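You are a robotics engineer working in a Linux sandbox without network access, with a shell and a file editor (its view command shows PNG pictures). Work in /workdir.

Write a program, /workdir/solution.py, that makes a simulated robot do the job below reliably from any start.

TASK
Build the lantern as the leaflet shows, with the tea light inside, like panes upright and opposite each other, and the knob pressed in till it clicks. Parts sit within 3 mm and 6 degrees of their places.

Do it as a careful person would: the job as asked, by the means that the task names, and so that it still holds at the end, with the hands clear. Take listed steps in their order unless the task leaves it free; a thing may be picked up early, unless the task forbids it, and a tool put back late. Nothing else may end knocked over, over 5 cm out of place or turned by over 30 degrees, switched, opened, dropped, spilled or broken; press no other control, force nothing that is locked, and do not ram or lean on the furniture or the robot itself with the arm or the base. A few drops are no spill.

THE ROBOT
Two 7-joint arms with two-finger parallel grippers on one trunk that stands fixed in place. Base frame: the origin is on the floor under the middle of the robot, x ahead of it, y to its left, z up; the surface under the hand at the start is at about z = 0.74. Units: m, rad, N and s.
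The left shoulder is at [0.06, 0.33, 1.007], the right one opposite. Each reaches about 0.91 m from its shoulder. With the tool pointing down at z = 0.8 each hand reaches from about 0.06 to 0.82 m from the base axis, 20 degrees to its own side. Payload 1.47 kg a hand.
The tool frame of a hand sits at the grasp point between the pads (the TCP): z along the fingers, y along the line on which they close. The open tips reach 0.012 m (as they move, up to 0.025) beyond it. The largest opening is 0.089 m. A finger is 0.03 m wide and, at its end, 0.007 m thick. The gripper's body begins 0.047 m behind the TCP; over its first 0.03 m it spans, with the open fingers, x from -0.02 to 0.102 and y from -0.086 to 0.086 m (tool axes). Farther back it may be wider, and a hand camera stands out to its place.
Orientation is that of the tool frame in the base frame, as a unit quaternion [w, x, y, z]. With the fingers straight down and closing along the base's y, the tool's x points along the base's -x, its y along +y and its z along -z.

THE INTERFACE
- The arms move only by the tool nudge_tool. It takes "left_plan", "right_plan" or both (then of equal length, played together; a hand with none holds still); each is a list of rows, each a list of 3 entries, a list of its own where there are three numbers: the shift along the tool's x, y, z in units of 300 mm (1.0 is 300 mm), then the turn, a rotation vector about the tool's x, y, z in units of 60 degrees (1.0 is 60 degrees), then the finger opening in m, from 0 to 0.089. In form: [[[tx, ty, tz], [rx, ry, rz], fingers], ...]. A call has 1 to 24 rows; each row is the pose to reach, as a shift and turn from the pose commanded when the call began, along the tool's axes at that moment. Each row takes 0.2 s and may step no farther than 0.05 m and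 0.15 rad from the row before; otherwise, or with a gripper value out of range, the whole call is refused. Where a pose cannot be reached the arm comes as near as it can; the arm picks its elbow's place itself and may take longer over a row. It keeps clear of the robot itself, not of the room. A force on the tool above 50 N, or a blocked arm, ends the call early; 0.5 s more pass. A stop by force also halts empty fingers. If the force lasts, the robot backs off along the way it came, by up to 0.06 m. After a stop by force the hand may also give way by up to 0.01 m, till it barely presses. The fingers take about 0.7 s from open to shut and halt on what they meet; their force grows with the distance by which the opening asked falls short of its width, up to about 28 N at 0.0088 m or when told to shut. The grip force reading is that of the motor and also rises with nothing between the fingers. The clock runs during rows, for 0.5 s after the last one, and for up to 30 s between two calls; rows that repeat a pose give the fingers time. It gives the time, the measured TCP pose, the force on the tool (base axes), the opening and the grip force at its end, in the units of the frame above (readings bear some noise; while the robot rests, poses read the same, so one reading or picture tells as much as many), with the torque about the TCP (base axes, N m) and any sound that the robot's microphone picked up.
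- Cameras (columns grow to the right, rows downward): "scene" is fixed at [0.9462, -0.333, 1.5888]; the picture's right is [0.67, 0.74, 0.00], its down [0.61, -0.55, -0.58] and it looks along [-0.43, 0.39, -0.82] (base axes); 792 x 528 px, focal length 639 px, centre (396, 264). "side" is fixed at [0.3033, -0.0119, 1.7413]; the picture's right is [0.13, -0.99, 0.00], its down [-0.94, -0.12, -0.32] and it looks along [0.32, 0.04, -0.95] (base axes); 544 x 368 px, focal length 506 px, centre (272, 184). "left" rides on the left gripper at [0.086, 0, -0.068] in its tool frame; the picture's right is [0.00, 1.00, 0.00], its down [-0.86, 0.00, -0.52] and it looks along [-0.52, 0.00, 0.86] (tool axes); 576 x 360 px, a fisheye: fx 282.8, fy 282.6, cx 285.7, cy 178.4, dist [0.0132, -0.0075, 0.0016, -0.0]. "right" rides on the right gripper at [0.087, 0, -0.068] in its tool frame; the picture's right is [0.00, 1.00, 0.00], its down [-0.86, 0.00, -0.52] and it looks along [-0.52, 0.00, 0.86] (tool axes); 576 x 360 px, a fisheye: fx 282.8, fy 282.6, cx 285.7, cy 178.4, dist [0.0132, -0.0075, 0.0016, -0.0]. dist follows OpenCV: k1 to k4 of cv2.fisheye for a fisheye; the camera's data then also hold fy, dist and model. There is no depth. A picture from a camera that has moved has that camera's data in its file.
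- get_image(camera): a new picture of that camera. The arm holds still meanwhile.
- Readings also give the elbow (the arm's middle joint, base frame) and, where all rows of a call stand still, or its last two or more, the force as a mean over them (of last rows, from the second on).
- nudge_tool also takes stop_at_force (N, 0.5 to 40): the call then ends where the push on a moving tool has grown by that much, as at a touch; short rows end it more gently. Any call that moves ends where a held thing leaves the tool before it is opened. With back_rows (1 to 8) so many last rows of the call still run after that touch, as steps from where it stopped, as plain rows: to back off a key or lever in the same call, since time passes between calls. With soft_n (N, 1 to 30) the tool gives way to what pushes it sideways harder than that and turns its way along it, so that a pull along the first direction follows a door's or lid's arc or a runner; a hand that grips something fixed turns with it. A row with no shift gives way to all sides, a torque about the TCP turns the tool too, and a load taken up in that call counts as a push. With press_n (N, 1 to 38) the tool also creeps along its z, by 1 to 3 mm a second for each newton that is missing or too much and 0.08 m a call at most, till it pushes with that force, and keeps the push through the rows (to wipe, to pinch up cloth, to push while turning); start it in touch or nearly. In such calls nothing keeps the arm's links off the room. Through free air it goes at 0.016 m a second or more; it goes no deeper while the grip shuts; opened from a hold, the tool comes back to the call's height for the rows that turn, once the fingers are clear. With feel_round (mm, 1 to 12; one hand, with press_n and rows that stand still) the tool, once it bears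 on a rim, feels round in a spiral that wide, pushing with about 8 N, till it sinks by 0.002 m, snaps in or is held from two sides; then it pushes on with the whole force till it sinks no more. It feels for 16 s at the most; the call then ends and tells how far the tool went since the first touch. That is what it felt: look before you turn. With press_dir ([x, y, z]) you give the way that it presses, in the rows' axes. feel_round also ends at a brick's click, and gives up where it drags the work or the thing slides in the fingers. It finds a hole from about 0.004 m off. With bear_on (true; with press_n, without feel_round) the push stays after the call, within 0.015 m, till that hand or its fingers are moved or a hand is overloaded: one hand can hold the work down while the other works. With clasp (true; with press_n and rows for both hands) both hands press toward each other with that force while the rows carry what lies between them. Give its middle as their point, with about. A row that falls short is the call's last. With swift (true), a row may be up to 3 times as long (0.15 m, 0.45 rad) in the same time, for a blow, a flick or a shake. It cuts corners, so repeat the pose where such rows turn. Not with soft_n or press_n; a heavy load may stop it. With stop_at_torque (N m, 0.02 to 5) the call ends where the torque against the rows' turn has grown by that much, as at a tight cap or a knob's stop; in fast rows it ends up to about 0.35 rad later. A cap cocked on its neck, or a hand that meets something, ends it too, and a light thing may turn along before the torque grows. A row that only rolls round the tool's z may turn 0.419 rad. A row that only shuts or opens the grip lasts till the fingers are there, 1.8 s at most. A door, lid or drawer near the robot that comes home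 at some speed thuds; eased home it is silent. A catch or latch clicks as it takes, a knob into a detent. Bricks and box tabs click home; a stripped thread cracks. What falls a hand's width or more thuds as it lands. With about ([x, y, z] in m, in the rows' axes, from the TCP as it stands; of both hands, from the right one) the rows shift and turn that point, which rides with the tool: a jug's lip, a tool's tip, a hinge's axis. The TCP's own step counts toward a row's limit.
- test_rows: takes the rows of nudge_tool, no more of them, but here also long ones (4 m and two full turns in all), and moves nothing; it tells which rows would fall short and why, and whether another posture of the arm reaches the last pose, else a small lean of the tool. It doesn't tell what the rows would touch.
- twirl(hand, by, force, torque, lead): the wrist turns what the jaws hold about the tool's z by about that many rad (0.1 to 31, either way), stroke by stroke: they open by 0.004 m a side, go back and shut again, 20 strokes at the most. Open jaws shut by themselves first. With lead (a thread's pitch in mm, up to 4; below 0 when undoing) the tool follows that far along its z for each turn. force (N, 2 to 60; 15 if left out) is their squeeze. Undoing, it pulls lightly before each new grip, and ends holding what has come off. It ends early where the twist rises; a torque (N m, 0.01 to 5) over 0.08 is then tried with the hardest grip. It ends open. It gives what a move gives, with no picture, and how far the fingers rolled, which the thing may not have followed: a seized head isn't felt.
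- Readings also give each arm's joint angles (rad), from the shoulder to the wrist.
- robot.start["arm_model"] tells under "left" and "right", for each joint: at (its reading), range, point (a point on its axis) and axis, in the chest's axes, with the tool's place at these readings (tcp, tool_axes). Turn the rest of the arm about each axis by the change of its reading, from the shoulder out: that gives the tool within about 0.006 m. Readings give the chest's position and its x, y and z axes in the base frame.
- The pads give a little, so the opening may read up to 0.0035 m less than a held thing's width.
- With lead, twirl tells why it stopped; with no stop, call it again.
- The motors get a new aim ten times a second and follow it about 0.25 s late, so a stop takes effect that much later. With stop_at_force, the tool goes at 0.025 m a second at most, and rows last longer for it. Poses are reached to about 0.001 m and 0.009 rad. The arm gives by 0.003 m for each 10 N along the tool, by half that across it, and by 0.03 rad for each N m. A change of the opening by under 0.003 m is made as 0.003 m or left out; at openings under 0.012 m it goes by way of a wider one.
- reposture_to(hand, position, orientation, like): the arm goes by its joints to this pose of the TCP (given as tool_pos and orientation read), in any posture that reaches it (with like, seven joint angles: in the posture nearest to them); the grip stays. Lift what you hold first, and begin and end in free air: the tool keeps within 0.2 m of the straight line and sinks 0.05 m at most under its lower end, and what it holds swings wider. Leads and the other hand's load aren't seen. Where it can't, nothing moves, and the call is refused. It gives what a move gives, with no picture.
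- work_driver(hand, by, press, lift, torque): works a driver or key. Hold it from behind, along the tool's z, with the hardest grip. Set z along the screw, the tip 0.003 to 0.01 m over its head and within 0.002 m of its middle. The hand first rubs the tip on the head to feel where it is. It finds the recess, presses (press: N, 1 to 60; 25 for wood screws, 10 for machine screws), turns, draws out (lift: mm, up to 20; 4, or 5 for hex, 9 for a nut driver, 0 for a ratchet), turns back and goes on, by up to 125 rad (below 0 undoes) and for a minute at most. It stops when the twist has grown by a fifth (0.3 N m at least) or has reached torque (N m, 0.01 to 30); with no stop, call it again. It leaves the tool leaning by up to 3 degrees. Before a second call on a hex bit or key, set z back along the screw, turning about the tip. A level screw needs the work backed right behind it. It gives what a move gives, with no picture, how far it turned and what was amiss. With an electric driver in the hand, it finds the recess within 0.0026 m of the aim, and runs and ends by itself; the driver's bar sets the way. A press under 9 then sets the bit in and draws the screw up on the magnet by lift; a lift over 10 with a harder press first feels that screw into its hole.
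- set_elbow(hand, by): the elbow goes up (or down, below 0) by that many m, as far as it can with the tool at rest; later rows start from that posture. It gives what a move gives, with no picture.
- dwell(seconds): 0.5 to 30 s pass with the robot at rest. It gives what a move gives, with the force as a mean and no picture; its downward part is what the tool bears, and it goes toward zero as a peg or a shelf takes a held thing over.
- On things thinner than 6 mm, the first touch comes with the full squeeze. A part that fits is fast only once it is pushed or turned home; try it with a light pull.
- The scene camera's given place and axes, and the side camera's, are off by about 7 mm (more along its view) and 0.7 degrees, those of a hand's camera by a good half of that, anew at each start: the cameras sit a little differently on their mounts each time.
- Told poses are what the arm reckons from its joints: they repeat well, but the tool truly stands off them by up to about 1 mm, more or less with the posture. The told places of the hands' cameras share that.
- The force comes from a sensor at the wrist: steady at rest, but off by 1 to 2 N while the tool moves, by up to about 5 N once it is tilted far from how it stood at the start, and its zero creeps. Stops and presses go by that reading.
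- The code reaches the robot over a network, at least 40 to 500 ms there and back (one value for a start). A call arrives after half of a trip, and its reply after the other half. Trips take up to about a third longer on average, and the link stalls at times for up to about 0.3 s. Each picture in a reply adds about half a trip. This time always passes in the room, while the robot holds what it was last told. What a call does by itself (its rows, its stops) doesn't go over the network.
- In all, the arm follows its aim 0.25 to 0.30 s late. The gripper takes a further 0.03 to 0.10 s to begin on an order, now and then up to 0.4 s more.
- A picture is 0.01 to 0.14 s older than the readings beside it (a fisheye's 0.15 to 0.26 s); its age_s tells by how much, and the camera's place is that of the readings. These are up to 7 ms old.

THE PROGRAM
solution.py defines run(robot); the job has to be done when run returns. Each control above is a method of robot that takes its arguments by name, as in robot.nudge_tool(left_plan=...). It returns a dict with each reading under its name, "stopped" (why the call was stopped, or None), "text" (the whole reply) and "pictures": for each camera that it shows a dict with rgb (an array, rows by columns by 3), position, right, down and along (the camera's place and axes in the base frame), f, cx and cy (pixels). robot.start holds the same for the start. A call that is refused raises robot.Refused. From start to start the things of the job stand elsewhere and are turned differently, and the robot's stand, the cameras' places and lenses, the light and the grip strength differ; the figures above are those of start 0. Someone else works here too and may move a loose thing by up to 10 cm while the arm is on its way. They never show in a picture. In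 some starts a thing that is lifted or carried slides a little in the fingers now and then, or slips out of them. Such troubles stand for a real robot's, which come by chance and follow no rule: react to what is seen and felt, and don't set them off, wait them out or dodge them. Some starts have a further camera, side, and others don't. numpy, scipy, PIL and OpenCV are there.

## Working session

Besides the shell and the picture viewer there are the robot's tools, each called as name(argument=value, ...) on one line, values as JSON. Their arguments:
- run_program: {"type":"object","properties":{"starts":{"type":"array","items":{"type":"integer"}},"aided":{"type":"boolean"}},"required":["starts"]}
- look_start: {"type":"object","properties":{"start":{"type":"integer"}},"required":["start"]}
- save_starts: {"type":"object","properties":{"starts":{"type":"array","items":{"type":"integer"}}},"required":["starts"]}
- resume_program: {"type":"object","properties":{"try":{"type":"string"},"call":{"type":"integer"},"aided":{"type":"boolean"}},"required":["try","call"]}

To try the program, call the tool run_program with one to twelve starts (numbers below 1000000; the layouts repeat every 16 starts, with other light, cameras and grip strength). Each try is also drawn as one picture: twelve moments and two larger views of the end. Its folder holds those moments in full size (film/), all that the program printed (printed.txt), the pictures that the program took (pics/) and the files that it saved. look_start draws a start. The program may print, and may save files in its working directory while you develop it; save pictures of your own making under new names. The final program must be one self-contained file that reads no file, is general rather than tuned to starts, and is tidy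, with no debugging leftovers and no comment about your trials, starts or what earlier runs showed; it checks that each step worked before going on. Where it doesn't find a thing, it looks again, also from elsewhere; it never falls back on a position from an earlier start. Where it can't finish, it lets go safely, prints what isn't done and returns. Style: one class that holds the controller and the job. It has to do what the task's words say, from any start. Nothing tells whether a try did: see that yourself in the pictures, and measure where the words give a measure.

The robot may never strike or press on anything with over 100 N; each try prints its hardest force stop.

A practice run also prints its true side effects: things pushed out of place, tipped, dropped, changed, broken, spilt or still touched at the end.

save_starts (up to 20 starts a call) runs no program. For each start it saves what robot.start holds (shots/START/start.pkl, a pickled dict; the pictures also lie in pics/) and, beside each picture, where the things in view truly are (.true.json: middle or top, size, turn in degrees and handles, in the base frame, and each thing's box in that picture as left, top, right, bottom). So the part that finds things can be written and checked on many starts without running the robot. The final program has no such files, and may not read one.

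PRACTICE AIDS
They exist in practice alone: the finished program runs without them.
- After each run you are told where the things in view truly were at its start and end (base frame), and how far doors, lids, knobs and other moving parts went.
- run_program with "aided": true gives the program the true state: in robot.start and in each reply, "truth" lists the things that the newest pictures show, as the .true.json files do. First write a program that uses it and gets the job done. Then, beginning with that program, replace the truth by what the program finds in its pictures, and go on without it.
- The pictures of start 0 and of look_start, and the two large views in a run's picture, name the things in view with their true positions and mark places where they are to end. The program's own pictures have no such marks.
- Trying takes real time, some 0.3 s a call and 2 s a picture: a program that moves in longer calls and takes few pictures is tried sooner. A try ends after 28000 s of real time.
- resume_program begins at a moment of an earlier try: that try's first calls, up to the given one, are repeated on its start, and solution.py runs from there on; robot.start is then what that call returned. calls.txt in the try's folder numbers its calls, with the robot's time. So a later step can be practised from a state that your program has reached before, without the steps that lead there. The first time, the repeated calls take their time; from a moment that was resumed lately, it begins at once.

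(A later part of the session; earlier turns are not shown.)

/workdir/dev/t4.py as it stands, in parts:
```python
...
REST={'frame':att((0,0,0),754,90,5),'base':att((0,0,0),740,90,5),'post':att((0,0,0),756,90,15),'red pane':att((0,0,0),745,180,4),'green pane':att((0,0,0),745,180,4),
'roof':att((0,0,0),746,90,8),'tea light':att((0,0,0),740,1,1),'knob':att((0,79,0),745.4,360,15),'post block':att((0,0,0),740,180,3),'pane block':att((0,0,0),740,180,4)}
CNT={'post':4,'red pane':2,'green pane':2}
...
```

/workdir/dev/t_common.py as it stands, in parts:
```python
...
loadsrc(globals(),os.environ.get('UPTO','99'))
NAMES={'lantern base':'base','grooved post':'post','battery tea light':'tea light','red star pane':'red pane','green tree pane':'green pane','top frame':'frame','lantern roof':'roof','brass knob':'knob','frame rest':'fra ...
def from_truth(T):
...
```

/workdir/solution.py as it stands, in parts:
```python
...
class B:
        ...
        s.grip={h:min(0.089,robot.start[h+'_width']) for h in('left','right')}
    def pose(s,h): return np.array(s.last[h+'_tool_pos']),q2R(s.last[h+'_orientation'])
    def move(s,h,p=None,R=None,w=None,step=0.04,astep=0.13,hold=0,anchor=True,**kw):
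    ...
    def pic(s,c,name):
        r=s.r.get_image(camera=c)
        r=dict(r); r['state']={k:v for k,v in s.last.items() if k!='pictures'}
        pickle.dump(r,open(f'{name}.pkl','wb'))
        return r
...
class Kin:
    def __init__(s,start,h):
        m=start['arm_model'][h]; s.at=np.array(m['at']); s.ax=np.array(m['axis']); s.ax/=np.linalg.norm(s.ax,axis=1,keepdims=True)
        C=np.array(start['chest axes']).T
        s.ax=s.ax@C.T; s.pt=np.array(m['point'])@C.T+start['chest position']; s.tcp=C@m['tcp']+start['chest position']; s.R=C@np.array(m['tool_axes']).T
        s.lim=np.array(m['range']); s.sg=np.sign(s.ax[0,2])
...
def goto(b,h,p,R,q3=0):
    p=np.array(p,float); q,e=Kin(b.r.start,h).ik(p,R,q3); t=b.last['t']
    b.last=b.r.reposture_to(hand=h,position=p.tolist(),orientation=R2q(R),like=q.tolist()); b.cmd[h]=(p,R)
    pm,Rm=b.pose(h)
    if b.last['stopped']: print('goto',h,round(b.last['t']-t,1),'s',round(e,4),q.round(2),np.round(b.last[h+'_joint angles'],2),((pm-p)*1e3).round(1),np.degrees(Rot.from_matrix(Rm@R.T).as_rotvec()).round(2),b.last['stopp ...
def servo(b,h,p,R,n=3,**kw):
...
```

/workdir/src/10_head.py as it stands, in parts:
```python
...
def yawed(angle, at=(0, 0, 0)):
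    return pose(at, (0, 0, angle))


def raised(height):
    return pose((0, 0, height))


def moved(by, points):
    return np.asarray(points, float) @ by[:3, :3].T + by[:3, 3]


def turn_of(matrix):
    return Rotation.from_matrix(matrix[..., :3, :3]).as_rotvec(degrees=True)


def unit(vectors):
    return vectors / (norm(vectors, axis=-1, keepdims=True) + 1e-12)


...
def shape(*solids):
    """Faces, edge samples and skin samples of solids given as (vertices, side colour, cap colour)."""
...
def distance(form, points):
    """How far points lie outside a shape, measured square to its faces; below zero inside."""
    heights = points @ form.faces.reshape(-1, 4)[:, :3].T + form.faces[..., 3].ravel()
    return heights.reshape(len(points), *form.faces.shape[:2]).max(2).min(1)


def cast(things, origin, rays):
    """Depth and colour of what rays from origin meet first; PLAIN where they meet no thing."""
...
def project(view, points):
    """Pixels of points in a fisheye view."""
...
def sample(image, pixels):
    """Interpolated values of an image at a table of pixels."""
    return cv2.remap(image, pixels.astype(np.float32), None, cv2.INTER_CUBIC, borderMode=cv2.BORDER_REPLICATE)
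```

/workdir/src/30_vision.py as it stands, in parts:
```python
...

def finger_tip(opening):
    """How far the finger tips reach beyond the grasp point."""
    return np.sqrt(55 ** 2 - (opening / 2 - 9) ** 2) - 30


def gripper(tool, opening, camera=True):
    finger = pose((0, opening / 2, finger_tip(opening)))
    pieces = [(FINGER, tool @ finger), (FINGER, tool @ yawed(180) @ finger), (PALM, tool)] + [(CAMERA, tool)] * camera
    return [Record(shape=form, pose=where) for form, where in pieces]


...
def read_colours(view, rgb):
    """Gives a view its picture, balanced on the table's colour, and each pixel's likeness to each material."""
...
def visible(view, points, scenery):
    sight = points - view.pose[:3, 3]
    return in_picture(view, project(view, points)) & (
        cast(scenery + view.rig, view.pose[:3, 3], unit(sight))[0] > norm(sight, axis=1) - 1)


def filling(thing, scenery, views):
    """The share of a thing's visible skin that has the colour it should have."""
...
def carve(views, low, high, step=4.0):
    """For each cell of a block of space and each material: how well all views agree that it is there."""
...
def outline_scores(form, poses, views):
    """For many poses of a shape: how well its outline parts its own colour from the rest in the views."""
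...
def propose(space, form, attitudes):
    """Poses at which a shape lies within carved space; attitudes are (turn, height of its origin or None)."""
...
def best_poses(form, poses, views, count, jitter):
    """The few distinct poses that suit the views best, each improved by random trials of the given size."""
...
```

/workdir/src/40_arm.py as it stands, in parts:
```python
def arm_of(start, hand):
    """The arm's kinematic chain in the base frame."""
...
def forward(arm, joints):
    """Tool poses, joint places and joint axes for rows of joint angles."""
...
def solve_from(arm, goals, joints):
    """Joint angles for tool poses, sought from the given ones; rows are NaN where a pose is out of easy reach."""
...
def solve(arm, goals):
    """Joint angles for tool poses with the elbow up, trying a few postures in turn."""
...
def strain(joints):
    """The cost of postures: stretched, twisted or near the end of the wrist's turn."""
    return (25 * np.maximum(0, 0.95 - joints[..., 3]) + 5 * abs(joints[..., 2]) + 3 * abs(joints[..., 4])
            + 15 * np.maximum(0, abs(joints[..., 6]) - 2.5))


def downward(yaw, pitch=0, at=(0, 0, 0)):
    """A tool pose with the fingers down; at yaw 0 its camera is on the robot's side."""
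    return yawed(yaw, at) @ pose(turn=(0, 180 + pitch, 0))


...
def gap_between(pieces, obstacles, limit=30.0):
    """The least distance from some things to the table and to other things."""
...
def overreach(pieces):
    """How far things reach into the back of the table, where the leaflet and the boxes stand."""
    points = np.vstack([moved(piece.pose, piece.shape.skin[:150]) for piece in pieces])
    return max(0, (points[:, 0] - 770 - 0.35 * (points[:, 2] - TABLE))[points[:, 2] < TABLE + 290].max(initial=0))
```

```bash
cd /workdir; cat > src/25_kinds.py <<'E'
def pinch(point, yaws, width, bites, spare=16, swings=range(-180, 180, 10), cost=0):
    """Grasps about a point of a part: the tool's pose in the part's frame, for each way round, swing and depth."""
    return [Record(tool=pose(point) @ yawed(yaw) @ pose(turn=(0, 180 + swing, 0)) @ raised(bite - finger_tip(width)),
                   width=width, opening=min(89, width + spare), cost=cost + 9 * rank)
            for yaw in yaws for swing in swings for rank, bite in enumerate(bites)]


def finger_tip(opening):
    """How far the finger tips reach beyond the grasp point."""
    return np.sqrt(55 ** 2 - (opening / 2 - 9) ** 2) - 30


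def lying(turn, height, span, step):
    return [(yawed(yaw) @ pose(turn=turn), height and TABLE + height) for yaw in np.arange(0, span, step)]


def kind(count, rests, fallen=(), grasps=(), turns=(0,), depth=0, play=0.0):
    """count of such things, their attitudes as laid out and as fallen, their grasps, the turns that leave them
    looking the same, how deep they go into their seat and how much sideways play they have there."""
    return Record(count=count, rests=rests, fallen=list(fallen), grasps=grasps, turns=turns, depth=depth, play=play)


UPRIGHT, QUARTERS, ALL_ROUND = (0, 0, 0), range(0, 360, 90), range(0, 360, 15)
PANE = kind(2, lying(UPRIGHT, 5, 180, 4), lying((90, 0, 0), 1.5, 180, 4),
            pinch((0, 0, 90), (0, 180), 3, (18, 10), 20) + pinch((0, 0, 30), (90, 270), 73, (0.9,), cost=20),
            (0, 180), 113, 0.6)
KINDS = {
    'frame': kind(1, lying(UPRIGHT, 14, 90, 5), lying(UPRIGHT, 0.01, 90, 5),
                  [g for at, yaws in (((0, 43.45), (0, 180)), ((0, -43.45), (0, 180)), ((43.45, 0), (90, 270)), ((-43.45, 0), (90, 270)))
                   for g in pinch((*at, 3.5), yaws, 32, (2.6, 0), 14, (-10, 0, 10))], QUARTERS, 9, 1.6),
    'base': kind(1, lying(UPRIGHT, 0.01, 90, 5), (),
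                 [g for at, yaws in (((0, 36.6), (0, 180)), ((0, -36.6), (0, 180)), ((36.6, 0), (90, 270)), ((-36.6, 0), (90, 270)))
                  for g in pinch((*at, 10), yaws, 46.5, (2.5, 0), 7, (-10, 0, 10))], QUARTERS),
    'post': kind(4, lying(UPRIGHT, 16, 90, 15), lying((0, 90, 0), 9, 180, 4),
                 pinch((0, 0, 95), QUARTERS, 18, (20, 12, 7)) + pinch((0, 0, 35), QUARTERS, 18, (12, 7), cost=20),
                 (0,), 8, 1.0),
    'red pane': PANE,
    'green pane': PANE,
    'roof': kind(1, lying(UPRIGHT, 6, 90, 8), lying((180, 0, 0), 34, 90, 8),
                 pinch((0, 0, 26), QUARTERS, 26, (6.5, 3, 0), 20), QUARTERS, 6, 1.4),
    'tea light': kind(1, lying(UPRIGHT, 0.01, 1, 1), lying((0, 90, 0), 19, 360, 15),
                      pinch((0, 0, 14), ALL_ROUND, 38, (4, 0), 18, range(-180, 180, 15)), ALL_ROUND, 8, 1.6),
    'knob': kind(1, lying((0, 79, 0), 5.4, 360, 12), lying((180, 0, 0), 24, 1, 1),
                 pinch((0, 0, 19), range(0, 360, 30), 18, (7.5, 5), 14), ALL_ROUND, 6, 0.8),
    'post block': kind(1, lying(UPRIGHT, 0.01, 180, 3)),
    'pane block': kind(1, lying(UPRIGHT, 0.01, 180, 4)),
    'frame rest': kind(0, lying(UPRIGHT, 0.01, 180, 6)),
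}
# The leaflet's steps: each part and its place on the base. A post's grooves face its own x and y.
LEAFLET = [('tea light', raised(6)),
           *[('post', yawed(90 * k, (*at, 14))) for k, at in enumerate(CORNERS)],
           *[('red pane', yawed(0, (0, y, 14))) for y in (-42, 42)],
           *[('green pane', yawed(90, (x, 0, 14))) for x in (-42, 42)],
           ('frame', raised(118)), ('roof', raised(125)), ('knob', raised(159))]


E
python - <<'E'
s=open('/workdir/src/30_vision.py').read()
i=s.index('def finger_tip'); j=s.index('def gripper')
s=s[:i]+s[j:]
s+='''def groove_turn(post, scenery, views):
    """The turn about a post's length that brings its own x and y onto its two grooved faces, and how sure that is."""
    across, heights, marks = np.arange(-6.5, 6.6, 0.5), np.arange(8, 100, 4.0), np.zeros(4)
    face = np.stack(np.broadcast_arrays(9.0, across, heights[:, None]), -1)
    for view, side in itertools.product(views, range(4)):
        frame = post.pose @ yawed(90 * side)
        points = moved(frame, face)
        sight = moved(inv(frame), view.pose[:3, 3]) - (9, 0, 70)
        clear = visible(view, points[:, 3::10].reshape(-1, 3), scenery).reshape(len(heights), -1).all(1)
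        pixels = project(view, points[clear])
        if clear.sum() >= 5 and sight[0] > 0.15 * norm(sight) and sight[0] > 0.5 * abs(sight[1]):
            profile = np.log(np.maximum(sample(view.image, pixels), 0) + 0.05)
            flanks = profile[:, :5].mean(1, keepdims=True) + profile[:, -5:].mean(1, keepdims=True)
            stripe = norm(profile[:, 8:-8] - flanks / 2, axis=2).max(1)
            width = norm(pixels[:, -1] - pixels[:, 0], axis=1).mean()
            marks[side] += np.clip(np.log(np.median(stripe) / 0.13), -1, 1) * min(1, width / 16) ** 2
    pairs = marks + np.roll(marks, -1)
    return 90 * pairs.argmax(), pairs.max() - np.sort(pairs)[-2]


'''
open('/workdir/src/30_vision.py','w').write(s)
E
cat > src/50_class.py <<'E'
class LanternBuilder:
    """Drives the robot through the leaflet. A step that goes wrong raises RuntimeError and is begun afresh."""

    def __init__(self, robot):
        self.robot, self.reading = robot, robot.start
        self.arms = {hand: arm_of(robot.start, hand) for hand in HANDS}
        self.aim = {hand: self.tool(hand) for hand in HANDS}
        self.jaws = {hand: min(89.0, self.width(hand)) for hand in HANDS}
        self.mount = {hand: np.eye(4) for hand in HANDS}
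        self.held = dict.fromkeys(HANDS)
        self.things, self.base, self.clicked = [], None, False
        self.slots = [Record(kind=name, pose=where, part=None) for name, where in LEAFLET]

    # ---- Readings and motion

    def tool(self, hand):
        result = pose(np.array(self.reading[hand + '_tool_pos']) * 1000)
        result[:3, :3] = Rotation.from_quat(np.roll(self.reading[hand + '_orientation'], -1)).as_matrix()
        return result

    def width(self, hand):
        return self.reading[hand + '_width'] * 1000

    def joints(self, hand):
        return np.array(self.reading[hand + '_joint angles'])

    def note(self, hand, reading, goal):
        """Takes in the reply to a move. Returns whether the hand got to its goal."""
        self.reading = reading
        error = inv(goal) @ self.tool(hand)
        arrived = not reading['stopped'] and norm(error[:3, 3]) < 4 and norm(turn_of(error)) < 2.5
        self.aim[hand] = goal @ pose(error[:3, 3] / 2, turn_of(error) / 2) if arrived else self.tool(hand)
        for side, part in self.held.items():
            if part is not None and self.width(side) < max(part.width - 6, 1):
                self.held[side] = None
                self.things = [thing for thing in self.things if thing is not part]
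                raise RuntimeError(f'the {part.kind} slipped out of the fingers')
            if part is not None:
                part.pose = self.tool(side) @ part.grip
        return arrived

    def follow(self, hand, way, **options):
        """Leads a hand through a list of poses. Returns whether it got to the last."""
        for first in range(0, len(way), 24):
            rows = inv(self.aim[hand]) @ np.array(way[first:first + 24])
            plan = [[(row[:3, 3] / 300).tolist(), (turn_of(row) / 60).tolist(), self.jaws[hand] / 1000] for row in rows]
            reading = self.robot.nudge_tool(**{hand + '_plan': plan}, **options)
            if not self.note(hand, reading, self.aim[hand] @ rows[-1]):
                return False
        return True

    def line(self, start, goal, step):
        turn, shift = turn_of(inv(start) @ goal), (goal - start)[:3, 3]
        count = int(max(norm(shift) / step, norm(turn) / 6)) + 1
        return [pose(shift * share) @ start @ pose(turn=turn * share) for share in np.arange(1, count + 1) / count]

    def straight(self, hand, goal, step=15, **options):
        way = self.line(self.aim[hand], goal, step)
        return self.follow(hand, way + way[-1:] * (not options), **options)

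    def set_jaws(self, hand, opening):
        self.jaws[hand] = float(opening)
        self.follow(hand, [self.aim[hand]] * 3)

    def reposture(self, hand, goal, joints):
        reading = self.robot.reposture_to(
            hand=hand, position=(goal[:3, 3] / 1000).tolist(), like=joints.tolist(),
            orientation=np.roll(Rotation.from_matrix(goal[:3, :3]).as_quat(), 1).tolist())
        return self.note(hand, reading, goal) and self.straight(hand, goal)

    # ---- Keeping clear

    def scenery(self, without=None):
        return [thing for thing in self.things if thing is not without]

    def obstacles(self, hand, without=None):
        other = HANDS[hand == 'left']
        return [thing for thing in self.scenery(without) if thing is not self.held[hand]] + gripper(
            self.tool(other), self.width(other))

    def clearance(self, hand, tool, opening):
        part = self.held[hand]
        load = [Record(shape=part.shape, pose=tool @ part.grip)] if part else []
        return gap_between(gripper(tool, self.width(hand) if part else opening) + load, self.obstacles(hand))

    def route(self, hand, goal):
        """The lowest clear way to a pose, as tool poses, and the posture at its end."""
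        arm, start, now = self.arms[hand], self.tool(hand), self.joints(hand)
        ends = np.r_[solve(arm, goal[None]), solve_from(arm, goal[None], now[None])]
        costs = np.nan_to_num(strain(ends) + 2 * abs(ends - now).max(1), nan=1e9)
        opening = max(self.width(hand), self.jaws[hand])
        margin = min(18, *[self.clearance(hand, tool, opening) - 2 for tool in (start, goal)])
        for end in ends[np.argsort(costs)][np.sort(costs) < 1e9]:
            for level in min(start[2, 3], goal[2, 3]) + np.array([0, 20, 45, 75, 110, 160, 220, 290]):
                stops = [now, self.aloft(arm, start, now, level), self.aloft(arm, goal, end, level), end]
                joints = np.vstack([np.linspace(a, b, int(abs(b - a).max() / 0.02) + 2) for a, b in zip(stops, stops[1:])]
                                   ) if not np.isnan(stops).any() else None
                if joints is None:
                    continue
                way = [start]
                for tool in forward(arm, joints)[0]:
                    if norm((tool - way[-1])[:3, 3]) > 18 or norm(turn_of(inv(tool) @ way[-1])) > 3.6:
                        way.append(tool)
                if all(self.clearance(hand, tool, opening) >= margin and overreach(gripper(tool, opening)) < 25 + max(
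                        overreach(gripper(end_tool, opening)) for end_tool in (start, goal)) for tool in way):
                    return way[1:] + [goal, goal], end
        raise RuntimeError(f'the {hand} hand has no clear way')

    def aloft(self, arm, tool, joints, level):
        """The posture for a pose raised to a level, drawn towards the shoulder as far as its reach demands."""
        if tool[2, 3] >= level:
            return joints
        inward = unit((arm.points[0] - tool[:3, 3]) * (1, 1, 0))
        trials = np.array([pose(inward * pull) @ raised(level - tool[2, 3]) @ tool for pull in range(0, 150, 15)])
        found = solve_from(arm, trials, np.tile(joints, (len(trials), 1)))
        return found[np.isnan(found[:, 0]).argmin()]

    def travel(self, hand, goal):
        way, posture = self.route(hand, goal)
        arrived = self.follow(hand, way)
        if not arrived and self.clearance(hand, self.tool(hand), self.jaws[hand]) < 10:
            raise RuntimeError(f'the {hand} hand was stopped on its way')
        drift = abs(self.joints(hand) - posture)[[1, 3, 5]].max()
        if (not arrived or drift > 0.15) and not self.reposture(hand, goal, posture):
            raise RuntimeError(f'the {hand} hand did not get where it should')

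    def resting_pose(self, hand):
        side = 1 if hand == 'left' else -1
        return downward(180 + 60 * side, 0, (370, 540 * side, TABLE + 320))

    def park(self, hand):
        if norm((self.tool(hand) - self.resting_pose(hand))[:3, 3]) > 20:
            self.travel(hand, self.resting_pose(hand))

    # ---- Looking

    def look(self, hand):
        picture = self.robot.get_image(camera=hand)['pictures'][hand]
        told = pose(np.array(picture['position']) * 1000)
        told[:3, :3] = Rotation.from_matrix(np.array([picture[k] for k in ('right', 'down', 'along')]).T).as_matrix()
        view = Record(hand=hand, told=told, pose=told @ self.mount[hand], lens=np.r_[picture['dist'][::-1], 1],
                      focal=np.array([picture['f'], picture['fy']]), centre=np.array([picture['cx'], picture['cy']]),
                      rig=[piece for side in HANDS for piece in gripper(self.tool(side), self.width(side), side != hand)])
        read_colours(view, picture['rgb'])
        return view

    def observe(self, hand, target, ranges, wanted=(), floor=0):
        """Pictures of a point from one range after another, from directions as unlike as can be had cheaply.

        wanted are points that should be in plain sight; floor is the least height of the hand.
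        """
        arm, views = self.arms[hand], []
        sight = np.array([-0.42, 0, 0.91])
        if self.held[hand] is None:
            self.jaws[hand] = 89.0
        for span in ranges:
            tools = np.array([downward(yaw, pitch, target) @ pose(-(86, 0, -68) - sight * span * factor)
                              for yaw in range(0, 360, 20) for pitch in (12, 0, -14) for factor in (1, 1.25)])
            postures = solve(arm, tools)
            eyes = tools[:, :3] @ (86, 0, -68, 1)
            costs = strain(postures) + 9 * abs(postures - self.joints(hand)).max(1) + 40 * np.log(norm(eyes - target, axis=1))
            for view in views:
                apart = np.degrees(np.arccos(np.clip(unit(eyes - target) @ unit(view.pose[:3, 3] - target), -1, 1)))
                costs += 1.5 * np.maximum(0, 45 - apart)
            for k in np.flatnonzero(np.isfinite(costs)):
                if tools[k, 2, 3] < floor or self.clearance(hand, tools[k], 89) < 25 or overreach(gripper(tools[k], 89)) > 5:
                    costs[k] = np.nan
                elif len(wanted):
                    rays = wanted - eyes[k]
                    costs[k] += 90 * (cast(self.things, eyes[k], unit(rays))[0] < norm(rays, axis=1) - 25).mean()
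            if np.isfinite(costs).any():
                self.travel(hand, tools[np.nanargmin(costs)])
                views.append(self.look(hand))
        return views

    def inspect(self, hand, thing, ranges=(190, 190)):
        return self.observe(hand, moved(thing.pose, thing.shape.middle), ranges, moved(thing.pose, thing.shape.skin[:25]))

    def overview(self, hand, places):
        """Pictures of stretches of the table from high above."""
        side = 1 if hand == 'left' else -1
        self.park(HANDS[hand == 'left'])
        return [view for x, y in places
                for view in self.observe(hand, np.array([x, y * side, TABLE]), (400, 400), floor=TABLE + 270)]

    def new_thing(self, name, where, doubt):
        return Record(kind=name, shape=SHAPES[name], pose=where, doubt=doubt, known=False)

    def measure(self, thing, views, reaches=(5, 3, 2), doubt=None):
        """Refines a thing's pose. Returns how well it then agrees with the views, from 0 to 1."""
        views = [view for view in views if norm((view.pose - thing.pose)[:3, 3]) < 560]
        support = fit([thing], self.things, views, thing.doubt if doubt is None else doubt, reaches)
        return support * min(1, filling(thing, self.scenery(thing), views) / (0.4 if thing.kind == 'tea light' else 0.65))

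    def overlaps(self, thing):
        points = moved(thing.pose, thing.shape.skin[:200])
        return any((distance(other.shape, moved(inv(other.pose), points)) < (3 if other.kind == thing.kind else -1)).mean() > 0.25
                   for other in self.things)

    def search(self, name, space, views, attitudes, doubt, count):
        """Adds up to count things of a kind that show in the views and are not yet known."""
        form = SHAPES[name]
        poses = propose(space, form, attitudes)
        for other in self.things:
            if other.kind in (name, 'frame', 'base'):
                middles = poses[:, :3, :3] @ form.middle + poses[:, :3, 3]
                poses = poses[distance(other.shape, moved(inv(other.pose), middles)) > 8] if len(poses) else poses
        for where in best_poses(form, poses, views, count + 2, np.minimum(doubt, (2, 2, 2, 5, 5, 5))):
            thing = self.new_thing(name, where, doubt)
            if count and self.measure(thing, views, (4, 2.5, 2)) > 0.42 and not self.overlaps(thing):
                self.things.append(thing)
                count -= 1

    def missing(self, name):
        return KINDS[name].count - sum(thing.kind == name for thing in self.things)

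    def take_stock(self, views):
        """Keeps the things that still show where they were and searches for all others."""
        if self.base is not None and any(thing is self.base for thing in self.things):
            fit(self.lantern(), self.things, views, (3, 3, 0.3, 0.1, 0.1, 3))
        for thing in list(self.things):
            if thing.kind != 'frame rest' and not any(thing is part for part in self.held.values()):
                trial = Record(**vars(thing))
                self.things = self.scenery(thing)
                if self.measure(trial, views) > 0.4:
                    self.things.append(thing)
                    thing.pose = thing.pose if norm((trial.pose - thing.pose)[:3, 3]) < 2 else trial.pose
        space = carve(views, (340, -520, TABLE + 2), (860, 660, TABLE + 132))
        for name, spec in KINDS.items():
            if self.missing(name) > 0:
                lean = 2 if name.endswith(' pane') or name == 'knob' else 0.3
                self.search(name, space, views, spec.rests, (3, 3, 0.5, lean, lean, 8), self.missing(name))
        self.base = next((thing for thing in self.things if thing.kind == 'base'), None)

    def lantern(self):
        return [self.base] + [slot.part for slot in self.slots if slot.part is not None]

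    def calibrate(self, views):
        """Finds how each camera really sits on its hand, from pictures of the base."""
        space = carve(views, (340, -520, TABLE + 14), (860, 660, TABLE + 15))
        form = SHAPES['base']
        bases = [self.new_thing('base', where, None)
                 for where in best_poses(form, propose(space, form, KINDS['base'].rests), views, 4, (3, 3, 0, 0, 0, 3))]
        if not bases:
            raise RuntimeError('the base is not to be seen')
        base = max(bases, key=lambda b: outline_scores(form, b.pose[None], views)[0] * filling(b, [], views) ** 3)
        for hand in HANDS[::-1]:
            self.park(HANDS[hand == 'left'])
            close = self.observe(hand, moved(base.pose, (0, 0, 14)), (300, 240, 280, 240, 240), floor=TABLE + 175)
            mount = np.eye(4)
            fit([base], [], close, (8, 8, 0.3, 0.1, 0.1, 4), (14, 9, 5, 3, 2, 2), mount=mount)
            if min(fit([Record(**vars(base))], [], [view], [1e-3] * 6, (2,)) for view in close) < 0.6:
                raise RuntimeError('the pictures of the base disagree')
            self.mount[hand] = mount
            views += close[::2]
        for view in views:
            view.pose = view.told @ self.mount[view.hand]

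E
cat > dev/exp_survey.py <<'E'

def run(robot):
    b=LanternBuilder(robot)
    for hand in HANDS:
        goal=b.resting_pose(hand); b.reposture(hand,goal,solve(b.arms[hand],goal[None])[0])
    views=b.overview('left',[(600,450),(600,250),(600,50)])+b.overview('right',[(600,300),(600,100)])
    try: b.calibrate(views)
    except RuntimeError as e: print('CAL FAIL',e)
    b.take_stock(views)
    print([(t.kind,t.pose[:3,3].round().tolist()) for t in b.things],file=LOG)
    print({k:b.missing(k) for k in KINDS if b.missing(k)})
    b.park('right')
    for t in [t for t in b.things if t.kind=='post'][:2]:
        V=b.inspect('left',t); print(round(b.measure(t,V),2),groove_turn(t,b.things,V),round(turn_of(t.pose)[2]),t.pose[:3,3].round())
E
cat > dev/wrap.py <<'E'

# ---------------- dev wrapper
import pickle as _pk, time as _tm, builtins as _bi, traceback as _tb
LOG=open('log.txt','w',buffering=1)
np.set_printoptions(precision=2,suppress=True,linewidth=220)
class _Rec:
    def __init__(s,r): s._r=r; s.start=r.start; s.Refused=r.Refused; s.n=0; s.f=open('calls.pkl','wb'); s.t=r.start['t']; s._dump(('start',{},r.start))
    def _dump(s,x): _pk.dump(x,s.f); s.f.flush()
    def __getattr__(s,name):
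        fn=getattr(s._r,name)
        def call(**kw):
            s.n+=1
            try: r=fn(**kw)
            except s.Refused as e:
                s._dump((name,kw,str(e))); print(f'#{s.n} {name} REFUSED {e}',file=LOG); raise
            s._dump((name,kw,r)); s.t=r.get('t',s.t)
            h=kw.get('hand') or kw.get('camera') or ('left' if 'left_plan' in kw else 'right')
            if name=='get_image': print(f'#{s.n} pic {h}',file=LOG)
            else:
                ex=[l for l in r['text'].split('\n') if not l.startswith(('left_','right_','t:','chest','stopped'))]
                print(f"#{s.n} t={s.t} {name} {h} n={len(kw.get(h+'_plan',[]))} {({k:v for k,v in kw.items() if k not in('left_plan','right_plan','hand','position','orientation','like')})} p={np.array(r[h+'_tool_pos'])*1000} w={r[h+'_width']*1000:.1f} F={r[h+'_wrist_force']} {str(r['stopped'])[:90] if r['stopped'] else ''} {ex if ex else ''}",file=LOG)
            return r
        return call
_fit=fit
def fit(group,scenery,views,spread,*a,**k):
    p=group[0].pose.copy(); q=_fit(group,scenery,views,spread,*a,**k); d=group[0].pose
    if spread[0]>2e-3: print(f"      fit {group[0].kind}{'+' if len(group)>1 else ''} v={len(views)} q={q:.2f} at {d[:3,3]} moved {(d-p)[:3,3]} turned {turn_of(d@inv(p))}",file=LOG)
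    return q
def print(*a,file=None,**k):
    if file is None: _bi.print(*a,**k)
    _bi.print(*a,file=LOG,**k)
def _trace(name):
    f=getattr(LanternBuilder,name,None)
    if f is None: return
    def g(self,*a,**k):
        t=_tm.process_time(); print(f"> {name} {[getattr(x,'kind',x) for x in a if isinstance(x,(str,Record)) and not hasattr(x,'tool')]}",file=LOG)
        r=f(self,*a,**k)
        print(f"< {name} {_tm.process_time()-t:.1f}s {r if isinstance(r,(float,bool,np.floating)) else ''}",file=LOG); return r
    setattr(LanternBuilder,name,g)
for _n in 'take put plan survey calibrate take_stock press_knob hand_over'.split(): _trace(_n)
_run=run
def run(robot):
    t=_tm.time(); r=_Rec(robot); _run(r); print('real',round(_tm.time()-t),'cpu',round(_tm.process_time()))
E
cat > build.sh <<'E'
#!/bin/bash
# build.sh [experiment.py] : dev build with logging; build.sh final : clean build
cd /workdir
if [ "$1" = final ]; then cat src/[0-9]*.py > solution.py; else cat src/[0-9]*.py $1 dev/wrap.py > solution.py; fi
python -c "import ast;ast.parse(open('solution.py').read())"
E
chmod +x build.sh; sed -i 's/pose(-(86, 0, -68) - sight/pose((-86, 0, 68) - sight/' src/50_class.py; ./build.sh dev/exp_survey.py; cd /tmp && python -c "
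import time;t=time.time();exec(open('/workdir/solution.py').read());print(time.time()-t,{k:len(v.grasps) for k,v in KINDS.items()})"
```

```text
0.7034525871276855 {'frame': 48, 'base': 48, 'post': 720, 'red pane': 216, 'green pane': 216, 'roof': 432, 'tea light': 1152, 'knob': 864, 'post block': 0, 'pane block': 0, 'frame rest': 0}
```

run_program(starts=[3], aided=true)

```text
start 3: the program ran to its end; ended at 129 s after 42 calls; force stops 0; side effects: none; picture: runs/008_start3/film.png
truly, at the start (base frame, m): lantern base middle [0.479, -0.047, 0.747], turned -71.0 degrees; grooved post middle [0.629, 0.499, 0.808], turned 120.0 degrees; grooved post middle [0.655, 0.454, 0.808], turned -150.0 degrees; grooved post middle [0.681, 0.409, 0.808], turned 120.0 degrees; grooved post middle [0.707, 0.364, 0.808], turned -150.0 degrees; battery tea light middle [0.588, 0.17, 0.76], turned -65.0 degrees; red star pane middle [0.702, 0.006, 0.797], turned -22.0 degrees; green tree pane middle [0.664, -0.086, 0.797], turned -22.0 degrees; red star pane middle [0.683, -0.04, 0.797], turned -22.0 degrees; green tree pane middle [0.645, -0.132, 0.797], turned -22.0 degrees; top frame middle [0.46, 0.453, 0.757], turned -111.0 degrees; lantern roof middle [0.46, 0.137, 0.76], turned 45.0 degrees; brass knob middle [0.53, 0.283, 0.747], turned 160.0 degrees; pane block middle [0.674, -0.062, 0.751], turned -112.0 degrees; frame rest middle [0.46, 0.453, 0.747], turned -111.0 degrees
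truly, at the end (base frame, m): lantern base middle [0.479, -0.047, 0.747], turned -71.0 degrees; grooved post middle [0.629, 0.499, 0.808], turned 120.0 degrees; grooved post middle [0.655, 0.454, 0.808], turned -150.0 degrees; grooved post middle [0.681, 0.409, 0.808], turned 120.0 degrees; grooved post middle [0.707, 0.364, 0.808], turned -150.0 degrees; battery tea light middle [0.588, 0.17, 0.76], turned -65.0 degrees; red star pane middle [0.702, 0.006, 0.797], turned -22.0 degrees; green tree pane middle [0.664, -0.086, 0.797], turned -22.0 degrees; red star pane middle [0.683, -0.04, 0.797], turned -22.0 degrees; green tree pane middle [0.645, -0.132, 0.797], turned -22.0 degrees; top frame middle [0.46, 0.453, 0.757], turned -111.0 degrees; lantern roof middle [0.46, 0.137, 0.76], turned 45.0 degrees; brass knob middle [0.53, 0.283, 0.747], turned 160.0 degrees; post block middle [0.681, 0.409, 0.748], turned -60.0 degrees; frame rest middle [0.46, 0.453, 0.747], turned -111.0 degrees; white supply box middle [0.96, 0.71, 0.79], turned -87.0 degrees
CAL FAIL the base is not to be seen
{'red pane': 2, 'green pane': 2, 'tea light': 1, 'knob': 1, 'post block': 1, 'pane block': 1}
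0.13 (np.int64(270), np.float64(0.020070314407348633)) 25 [716. 363. 757.]
0.57 (np.int64(90), np.float64(0.2724146842956543)) 32 [683. 411. 751.]
real 100 cpu 11
```

```bash
cd /workdir; ls; wc -l src/*.py dev/*.py; cat src/10_head.py src/20_parts.py
```

```text
build.sh
dev
pics
runs
shots
solution.py
src
start0
view
  158 src/10_head.py
   24 src/20_parts.py
   56 src/25_kinds.py
  262 src/30_vision.py
   92 src/40_arm.py
  258 src/50_class.py
   41 dev/cal0.py
   33 dev/cal1.py
  122 dev/collect1.py
   14 dev/exp_survey.py
   88 dev/head0.py
   32 dev/kin0.py
   34 dev/kin1.py
   47 dev/lib0.py
   16 dev/m1.py
   35 dev/meas0.py
   12 dev/mont.py
   17 dev/pm.py
   17 dev/pm2.py
   12 dev/summ.py
    9 dev/t1.py
   30 dev/t2.py
    5 dev/t3.py
   32 dev/t4.py
   10 dev/t5.py
   51 dev/t_common.py
   65 dev/vis0.py
   43 dev/wrap.py
 1615 total
"""Builds the wooden lantern with two arms, guided by the two hand cameras and by touch.

Lengths are in millimetres and angles in degrees (joints in radians); a pose is a 4 x 4 matrix.
Every thing is modelled as a few coloured convex solids. The models serve to find things in
pictures, to measure them by their edges, and to keep the hands clear of them.
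"""
import itertools
from types import SimpleNamespace as Record

import cv2
import numpy as np
from numpy.linalg import inv, norm
from scipy import ndimage
from scipy.spatial import ConvexHull
from scipy.spatial.transform import Rotation

HANDS = ('left', 'right')
TABLE = 740.0
LIGHT, DARK, RED, GREEN, WHITE, BRASS, PLAIN, BLACK = range(8)


def pose(at=(0, 0, 0), turn=(0, 0, 0)):
    result = np.eye(4)
    result[:3, :3] = Rotation.from_rotvec(turn, degrees=True).as_matrix()
    result[:3, 3] = at
    return result


def yawed(angle, at=(0, 0, 0)):
    return pose(at, (0, 0, angle))


def raised(height):
    return pose((0, 0, height))


def moved(by, points):
    return np.asarray(points, float) @ by[:3, :3].T + by[:3, 3]


def turn_of(matrix):
    return Rotation.from_matrix(matrix[..., :3, :3]).as_rotvec(degrees=True)


def unit(vectors):
    return vectors / (norm(vectors, axis=-1, keepdims=True) + 1e-12)


def slab(width, depth, low, high, at=(0, 0), corner=0.0):
    """Vertices of a box, its upright edges cut back by corner."""
    return [(at[0] + sx * (width / 2 - a), at[1] + sy * (depth / 2 - b), z)
            for sx in (-1, 1) for sy in (-1, 1) for z in (low, high) for a, b in {(corner, 0), (0, corner)}]


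def lathed(*rings, sides=20):
    """Vertices of a round body through rings of (radius, height)."""
    angles = np.arange(sides) * 2 * np.pi / sides
    return [(r * np.cos(a), r * np.sin(a), z) for r, z in rings for a in angles]


def shape(*solids):
    """Faces, edge samples and skin samples of solids given as (vertices, side colour, cap colour)."""
    faces, colours, edges, skin = [], [], [], []
    for vertices, side, cap in solids:
        hull = ConvexHull(vertices)
        _, first, face_of = np.unique(hull.equations.round(4) + 0.0, axis=0, return_index=True, return_inverse=True)
        planes, face_of = hull.equations[first], face_of.ravel()
        colour = np.where(abs(planes[:, 2]) > 0.9, cap, side)
        faces.append(planes)
        colours.append(colour)
        for triangle, neighbours, face in zip(hull.points[hull.simplices], hull.neighbors, face_of):
            for k, other in enumerate(face_of[neighbours]):
                a, b = np.delete(triangle, k, 0)
                length = norm(b - a)
                if face < other and length > 1.2:
                    count, trim = int(length // 3) + 1, min(1.5, length / 3) / length
                    for share in trim + (np.arange(count) + 0.5) / count * (1 - 2 * trim):
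                        edges.append([*(a + share * (b - a)), *unit(b - a), *planes[face, :3], *planes[other, :3],
                                      colour[face], colour[other]])
            steps = int(norm(triangle - np.roll(triangle, 1, 0), axis=1).max() // 5) + 1
            mix = np.array([(i, j, steps - i - j) for i in range(steps + 1) for j in range(steps + 1 - i)]) / steps
            skin.append(np.c_[mix @ triangle, np.tile([*planes[face, :3], colour[face]], (len(mix), 1))])
    most = max(map(len, faces))
    skin = np.vstack(skin)
    result = Record(faces=np.array([np.resize(f, (most, 4)) for f in faces]), edges=np.array(edges),
                    colours=np.array([np.resize(c, most) for c in colours]),
                    low=skin[:, :3].min(0), high=skin[:, :3].max(0))
    result.middle, result.radius = (result.low + result.high) / 2, norm(result.high - result.low) / 2
    skin = skin[np.unique(np.c_[skin[:, :3] // 4, skin[:, 3:].round()], axis=0, return_index=True)[1]]
    skin = np.random.default_rng(0).permutation(skin[distance(result, skin[:, :3] + 0.3 * skin[:, 3:6]) > 0])
    result.skin, result.normals, result.tints = skin[:, :3], skin[:, 3:6], skin[:, 6].astype(int)
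    result.probes = outline_probes(result)
    return result


def outline_probes(form):
    """Pairs of points just inside and outside a shape's edges: inner, outer, edge, two normals, colour, crease."""
    edges = form.edges.copy()
    swap = edges[:, 12] > edges[:, 13]
    edges[swap, 6:] = edges[swap][:, [9, 10, 11, 6, 7, 8, 13, 12]]
    points, first, second, crease = edges[:, :3], edges[:, 6:9], edges[:, 9:12], edges[:, 12:13] != edges[:, 13:]
    outward = unit(np.where(crease, second - first * (first * second).sum(1, keepdims=True), first + second))
    inner, outer = points - 3.5 * outward, points + 4 * outward
    inner = np.where(distance(form, inner)[:, None] > 0.1, points - 2 * outward, inner)
    keep = (edges[:, 12] < PLAIN) & (distance(form, outer) > np.where(crease[:, 0], 0.5, 2))
    keep &= ~crease[:, 0] | (distance(form, inner + 0.3 * first) > 0)
    return np.random.default_rng(0).permutation(np.c_[inner, outer, points, first, second, edges[:, 12], crease][keep])[:120]


def distance(form, points):
    """How far points lie outside a shape, measured square to its faces; below zero inside."""
    heights = points @ form.faces.reshape(-1, 4)[:, :3].T + form.faces[..., 3].ravel()
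    return heights.reshape(len(points), *form.faces.shape[:2]).max(2).min(1)


def cast(things, origin, rays):
    """Depth and colour of what rays from origin meet first; PLAIN where they meet no thing."""
    depth, colour = np.full(len(rays), np.inf), np.full(len(rays), PLAIN)
    for thing in things:
        form, start = thing.shape, moved(inv(thing.pose), origin)
        local = rays @ thing.pose[:3, :3]
        near = np.flatnonzero(norm(np.cross(local, form.middle - start), axis=1) < form.radius)
        if not len(near):
            continue
        slope = (local[near] @ form.faces.reshape(-1, 4)[:, :3].T).reshape(len(near), *form.faces.shape[:2]) + 1e-12
        reach = -(form.faces[..., :3] @ start + form.faces[..., 3]) / slope
        entries = np.where(slope < 0, reach, -np.inf)
        enter = entries.max(2)
        enter[(enter > np.where(slope > 0, reach, np.inf).min(2)) | (enter < 0)] = np.inf
        rows, solid = np.arange(len(near)), enter.argmin(1)
        nearer = enter[rows, solid] < depth[near]
        depth[near[nearer]] = enter[rows, solid][nearer]
        colour[near[nearer]] = form.colours[solid, entries[rows, solid].argmax(1)][nearer]
    return depth, colour


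def project(view, points):
    """Pixels of points in a fisheye view."""
    local = (points - view.pose[:3, 3]) @ view.pose[:3, :3]
    aside = np.hypot(local[..., 0], local[..., 1]) + 1e-9
    angle = np.arctan2(aside, local[..., 2])
    bent = angle * np.polyval(view.lens, np.minimum(angle, 1.4) ** 2)
    return local[..., :2] * (bent / aside)[..., None] * view.focal + view.centre


def rays_of(view, pixels):
    flat = (pixels - view.centre) / view.focal
    angle = bent = norm(flat, axis=-1) + 1e-9
    for _ in range(4):
        angle = bent / np.polyval(view.lens, angle ** 2)
    return np.concatenate([flat * (np.sin(angle) / bent)[..., None], np.cos(angle)[..., None]], -1) @ view.pose[:3, :3].T


def sample(image, pixels):
    """Interpolated values of an image at a table of pixels."""
    return cv2.remap(image, pixels.astype(np.float32), None, cv2.INTER_CUBIC, borderMode=cv2.BORDER_REPLICATE)


# The parts. Each has its origin in the middle of the face that it stands on in the lantern.
CORNERS = [(-42, -42), (42, -42), (42, 42), (-42, 42)]
SHAPES = {
    'base': shape((slab(119.2, 119.2, 0, 14, corner=5), BLACK, LIGHT),
                  *[(slab(9, 9, 13, 14.05, at), LIGHT, BLACK) for at in CORNERS]),
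    'tea light': shape((lathed((19, 0), (19, 20.5)), PLAIN, WHITE),
                       (lathed((2.8, 20.5), (4.4, 25), (4, 30), (1, 40.5), sides=10), BRASS, BRASS)),
    'post': shape((slab(18, 18, 0, 104), DARK, DARK), (slab(8, 8, -8, 113), DARK, DARK)),
    'red pane': shape((slab(73, 3, 0, 104), RED, RED)),
    'green pane': shape((slab(73, 3, 0, 104), GREEN, GREEN)),
    'frame': shape(*[(moved(yawed(90 * k), slab(118.8, 31.9, 0, 7, (0, 43.45), 0)), BLACK, LIGHT) for k in range(4)],
                   *[(slab(10, 10, -0.05, 7.05, at), LIGHT, BLACK) for at in CORNERS]),
    'roof': shape((slab(52, 52, -6, 0), DARK, DARK), (slab(71.6, 71.6, 0, 6, corner=2), DARK, DARK),
                  (slab(57.6, 57.6, 6, 12, corner=2), DARK, DARK), (slab(43, 43, 12, 18, corner=2), DARK, DARK),
                  (slab(26, 26, 18, 34), DARK, DARK), (lathed((3.1, 33), (3.1, 34.05), sides=8), DARK, BLACK)),
    'knob': shape((lathed((1.7, -6), (2.4, -5), (2.4, 0), sides=10), BRASS, BRASS),
                  (lathed((5.5, 0), (5.5, 15), sides=16), BRASS, BRASS),
                  (lathed((7, 14), (9, 16), (9, 21.5), (6.5, 24), sides=16), BRASS, BRASS)),
    'post block': shape((slab(256, 56, 0, 16, corner=3), LIGHT, LIGHT)),
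    'pane block': shape((slab(200, 100, 0, 23, corner=3), LIGHT, LIGHT)),
    'frame rest': shape((slab(80, 110, 0, 14), BLACK, BLACK)),
}
```

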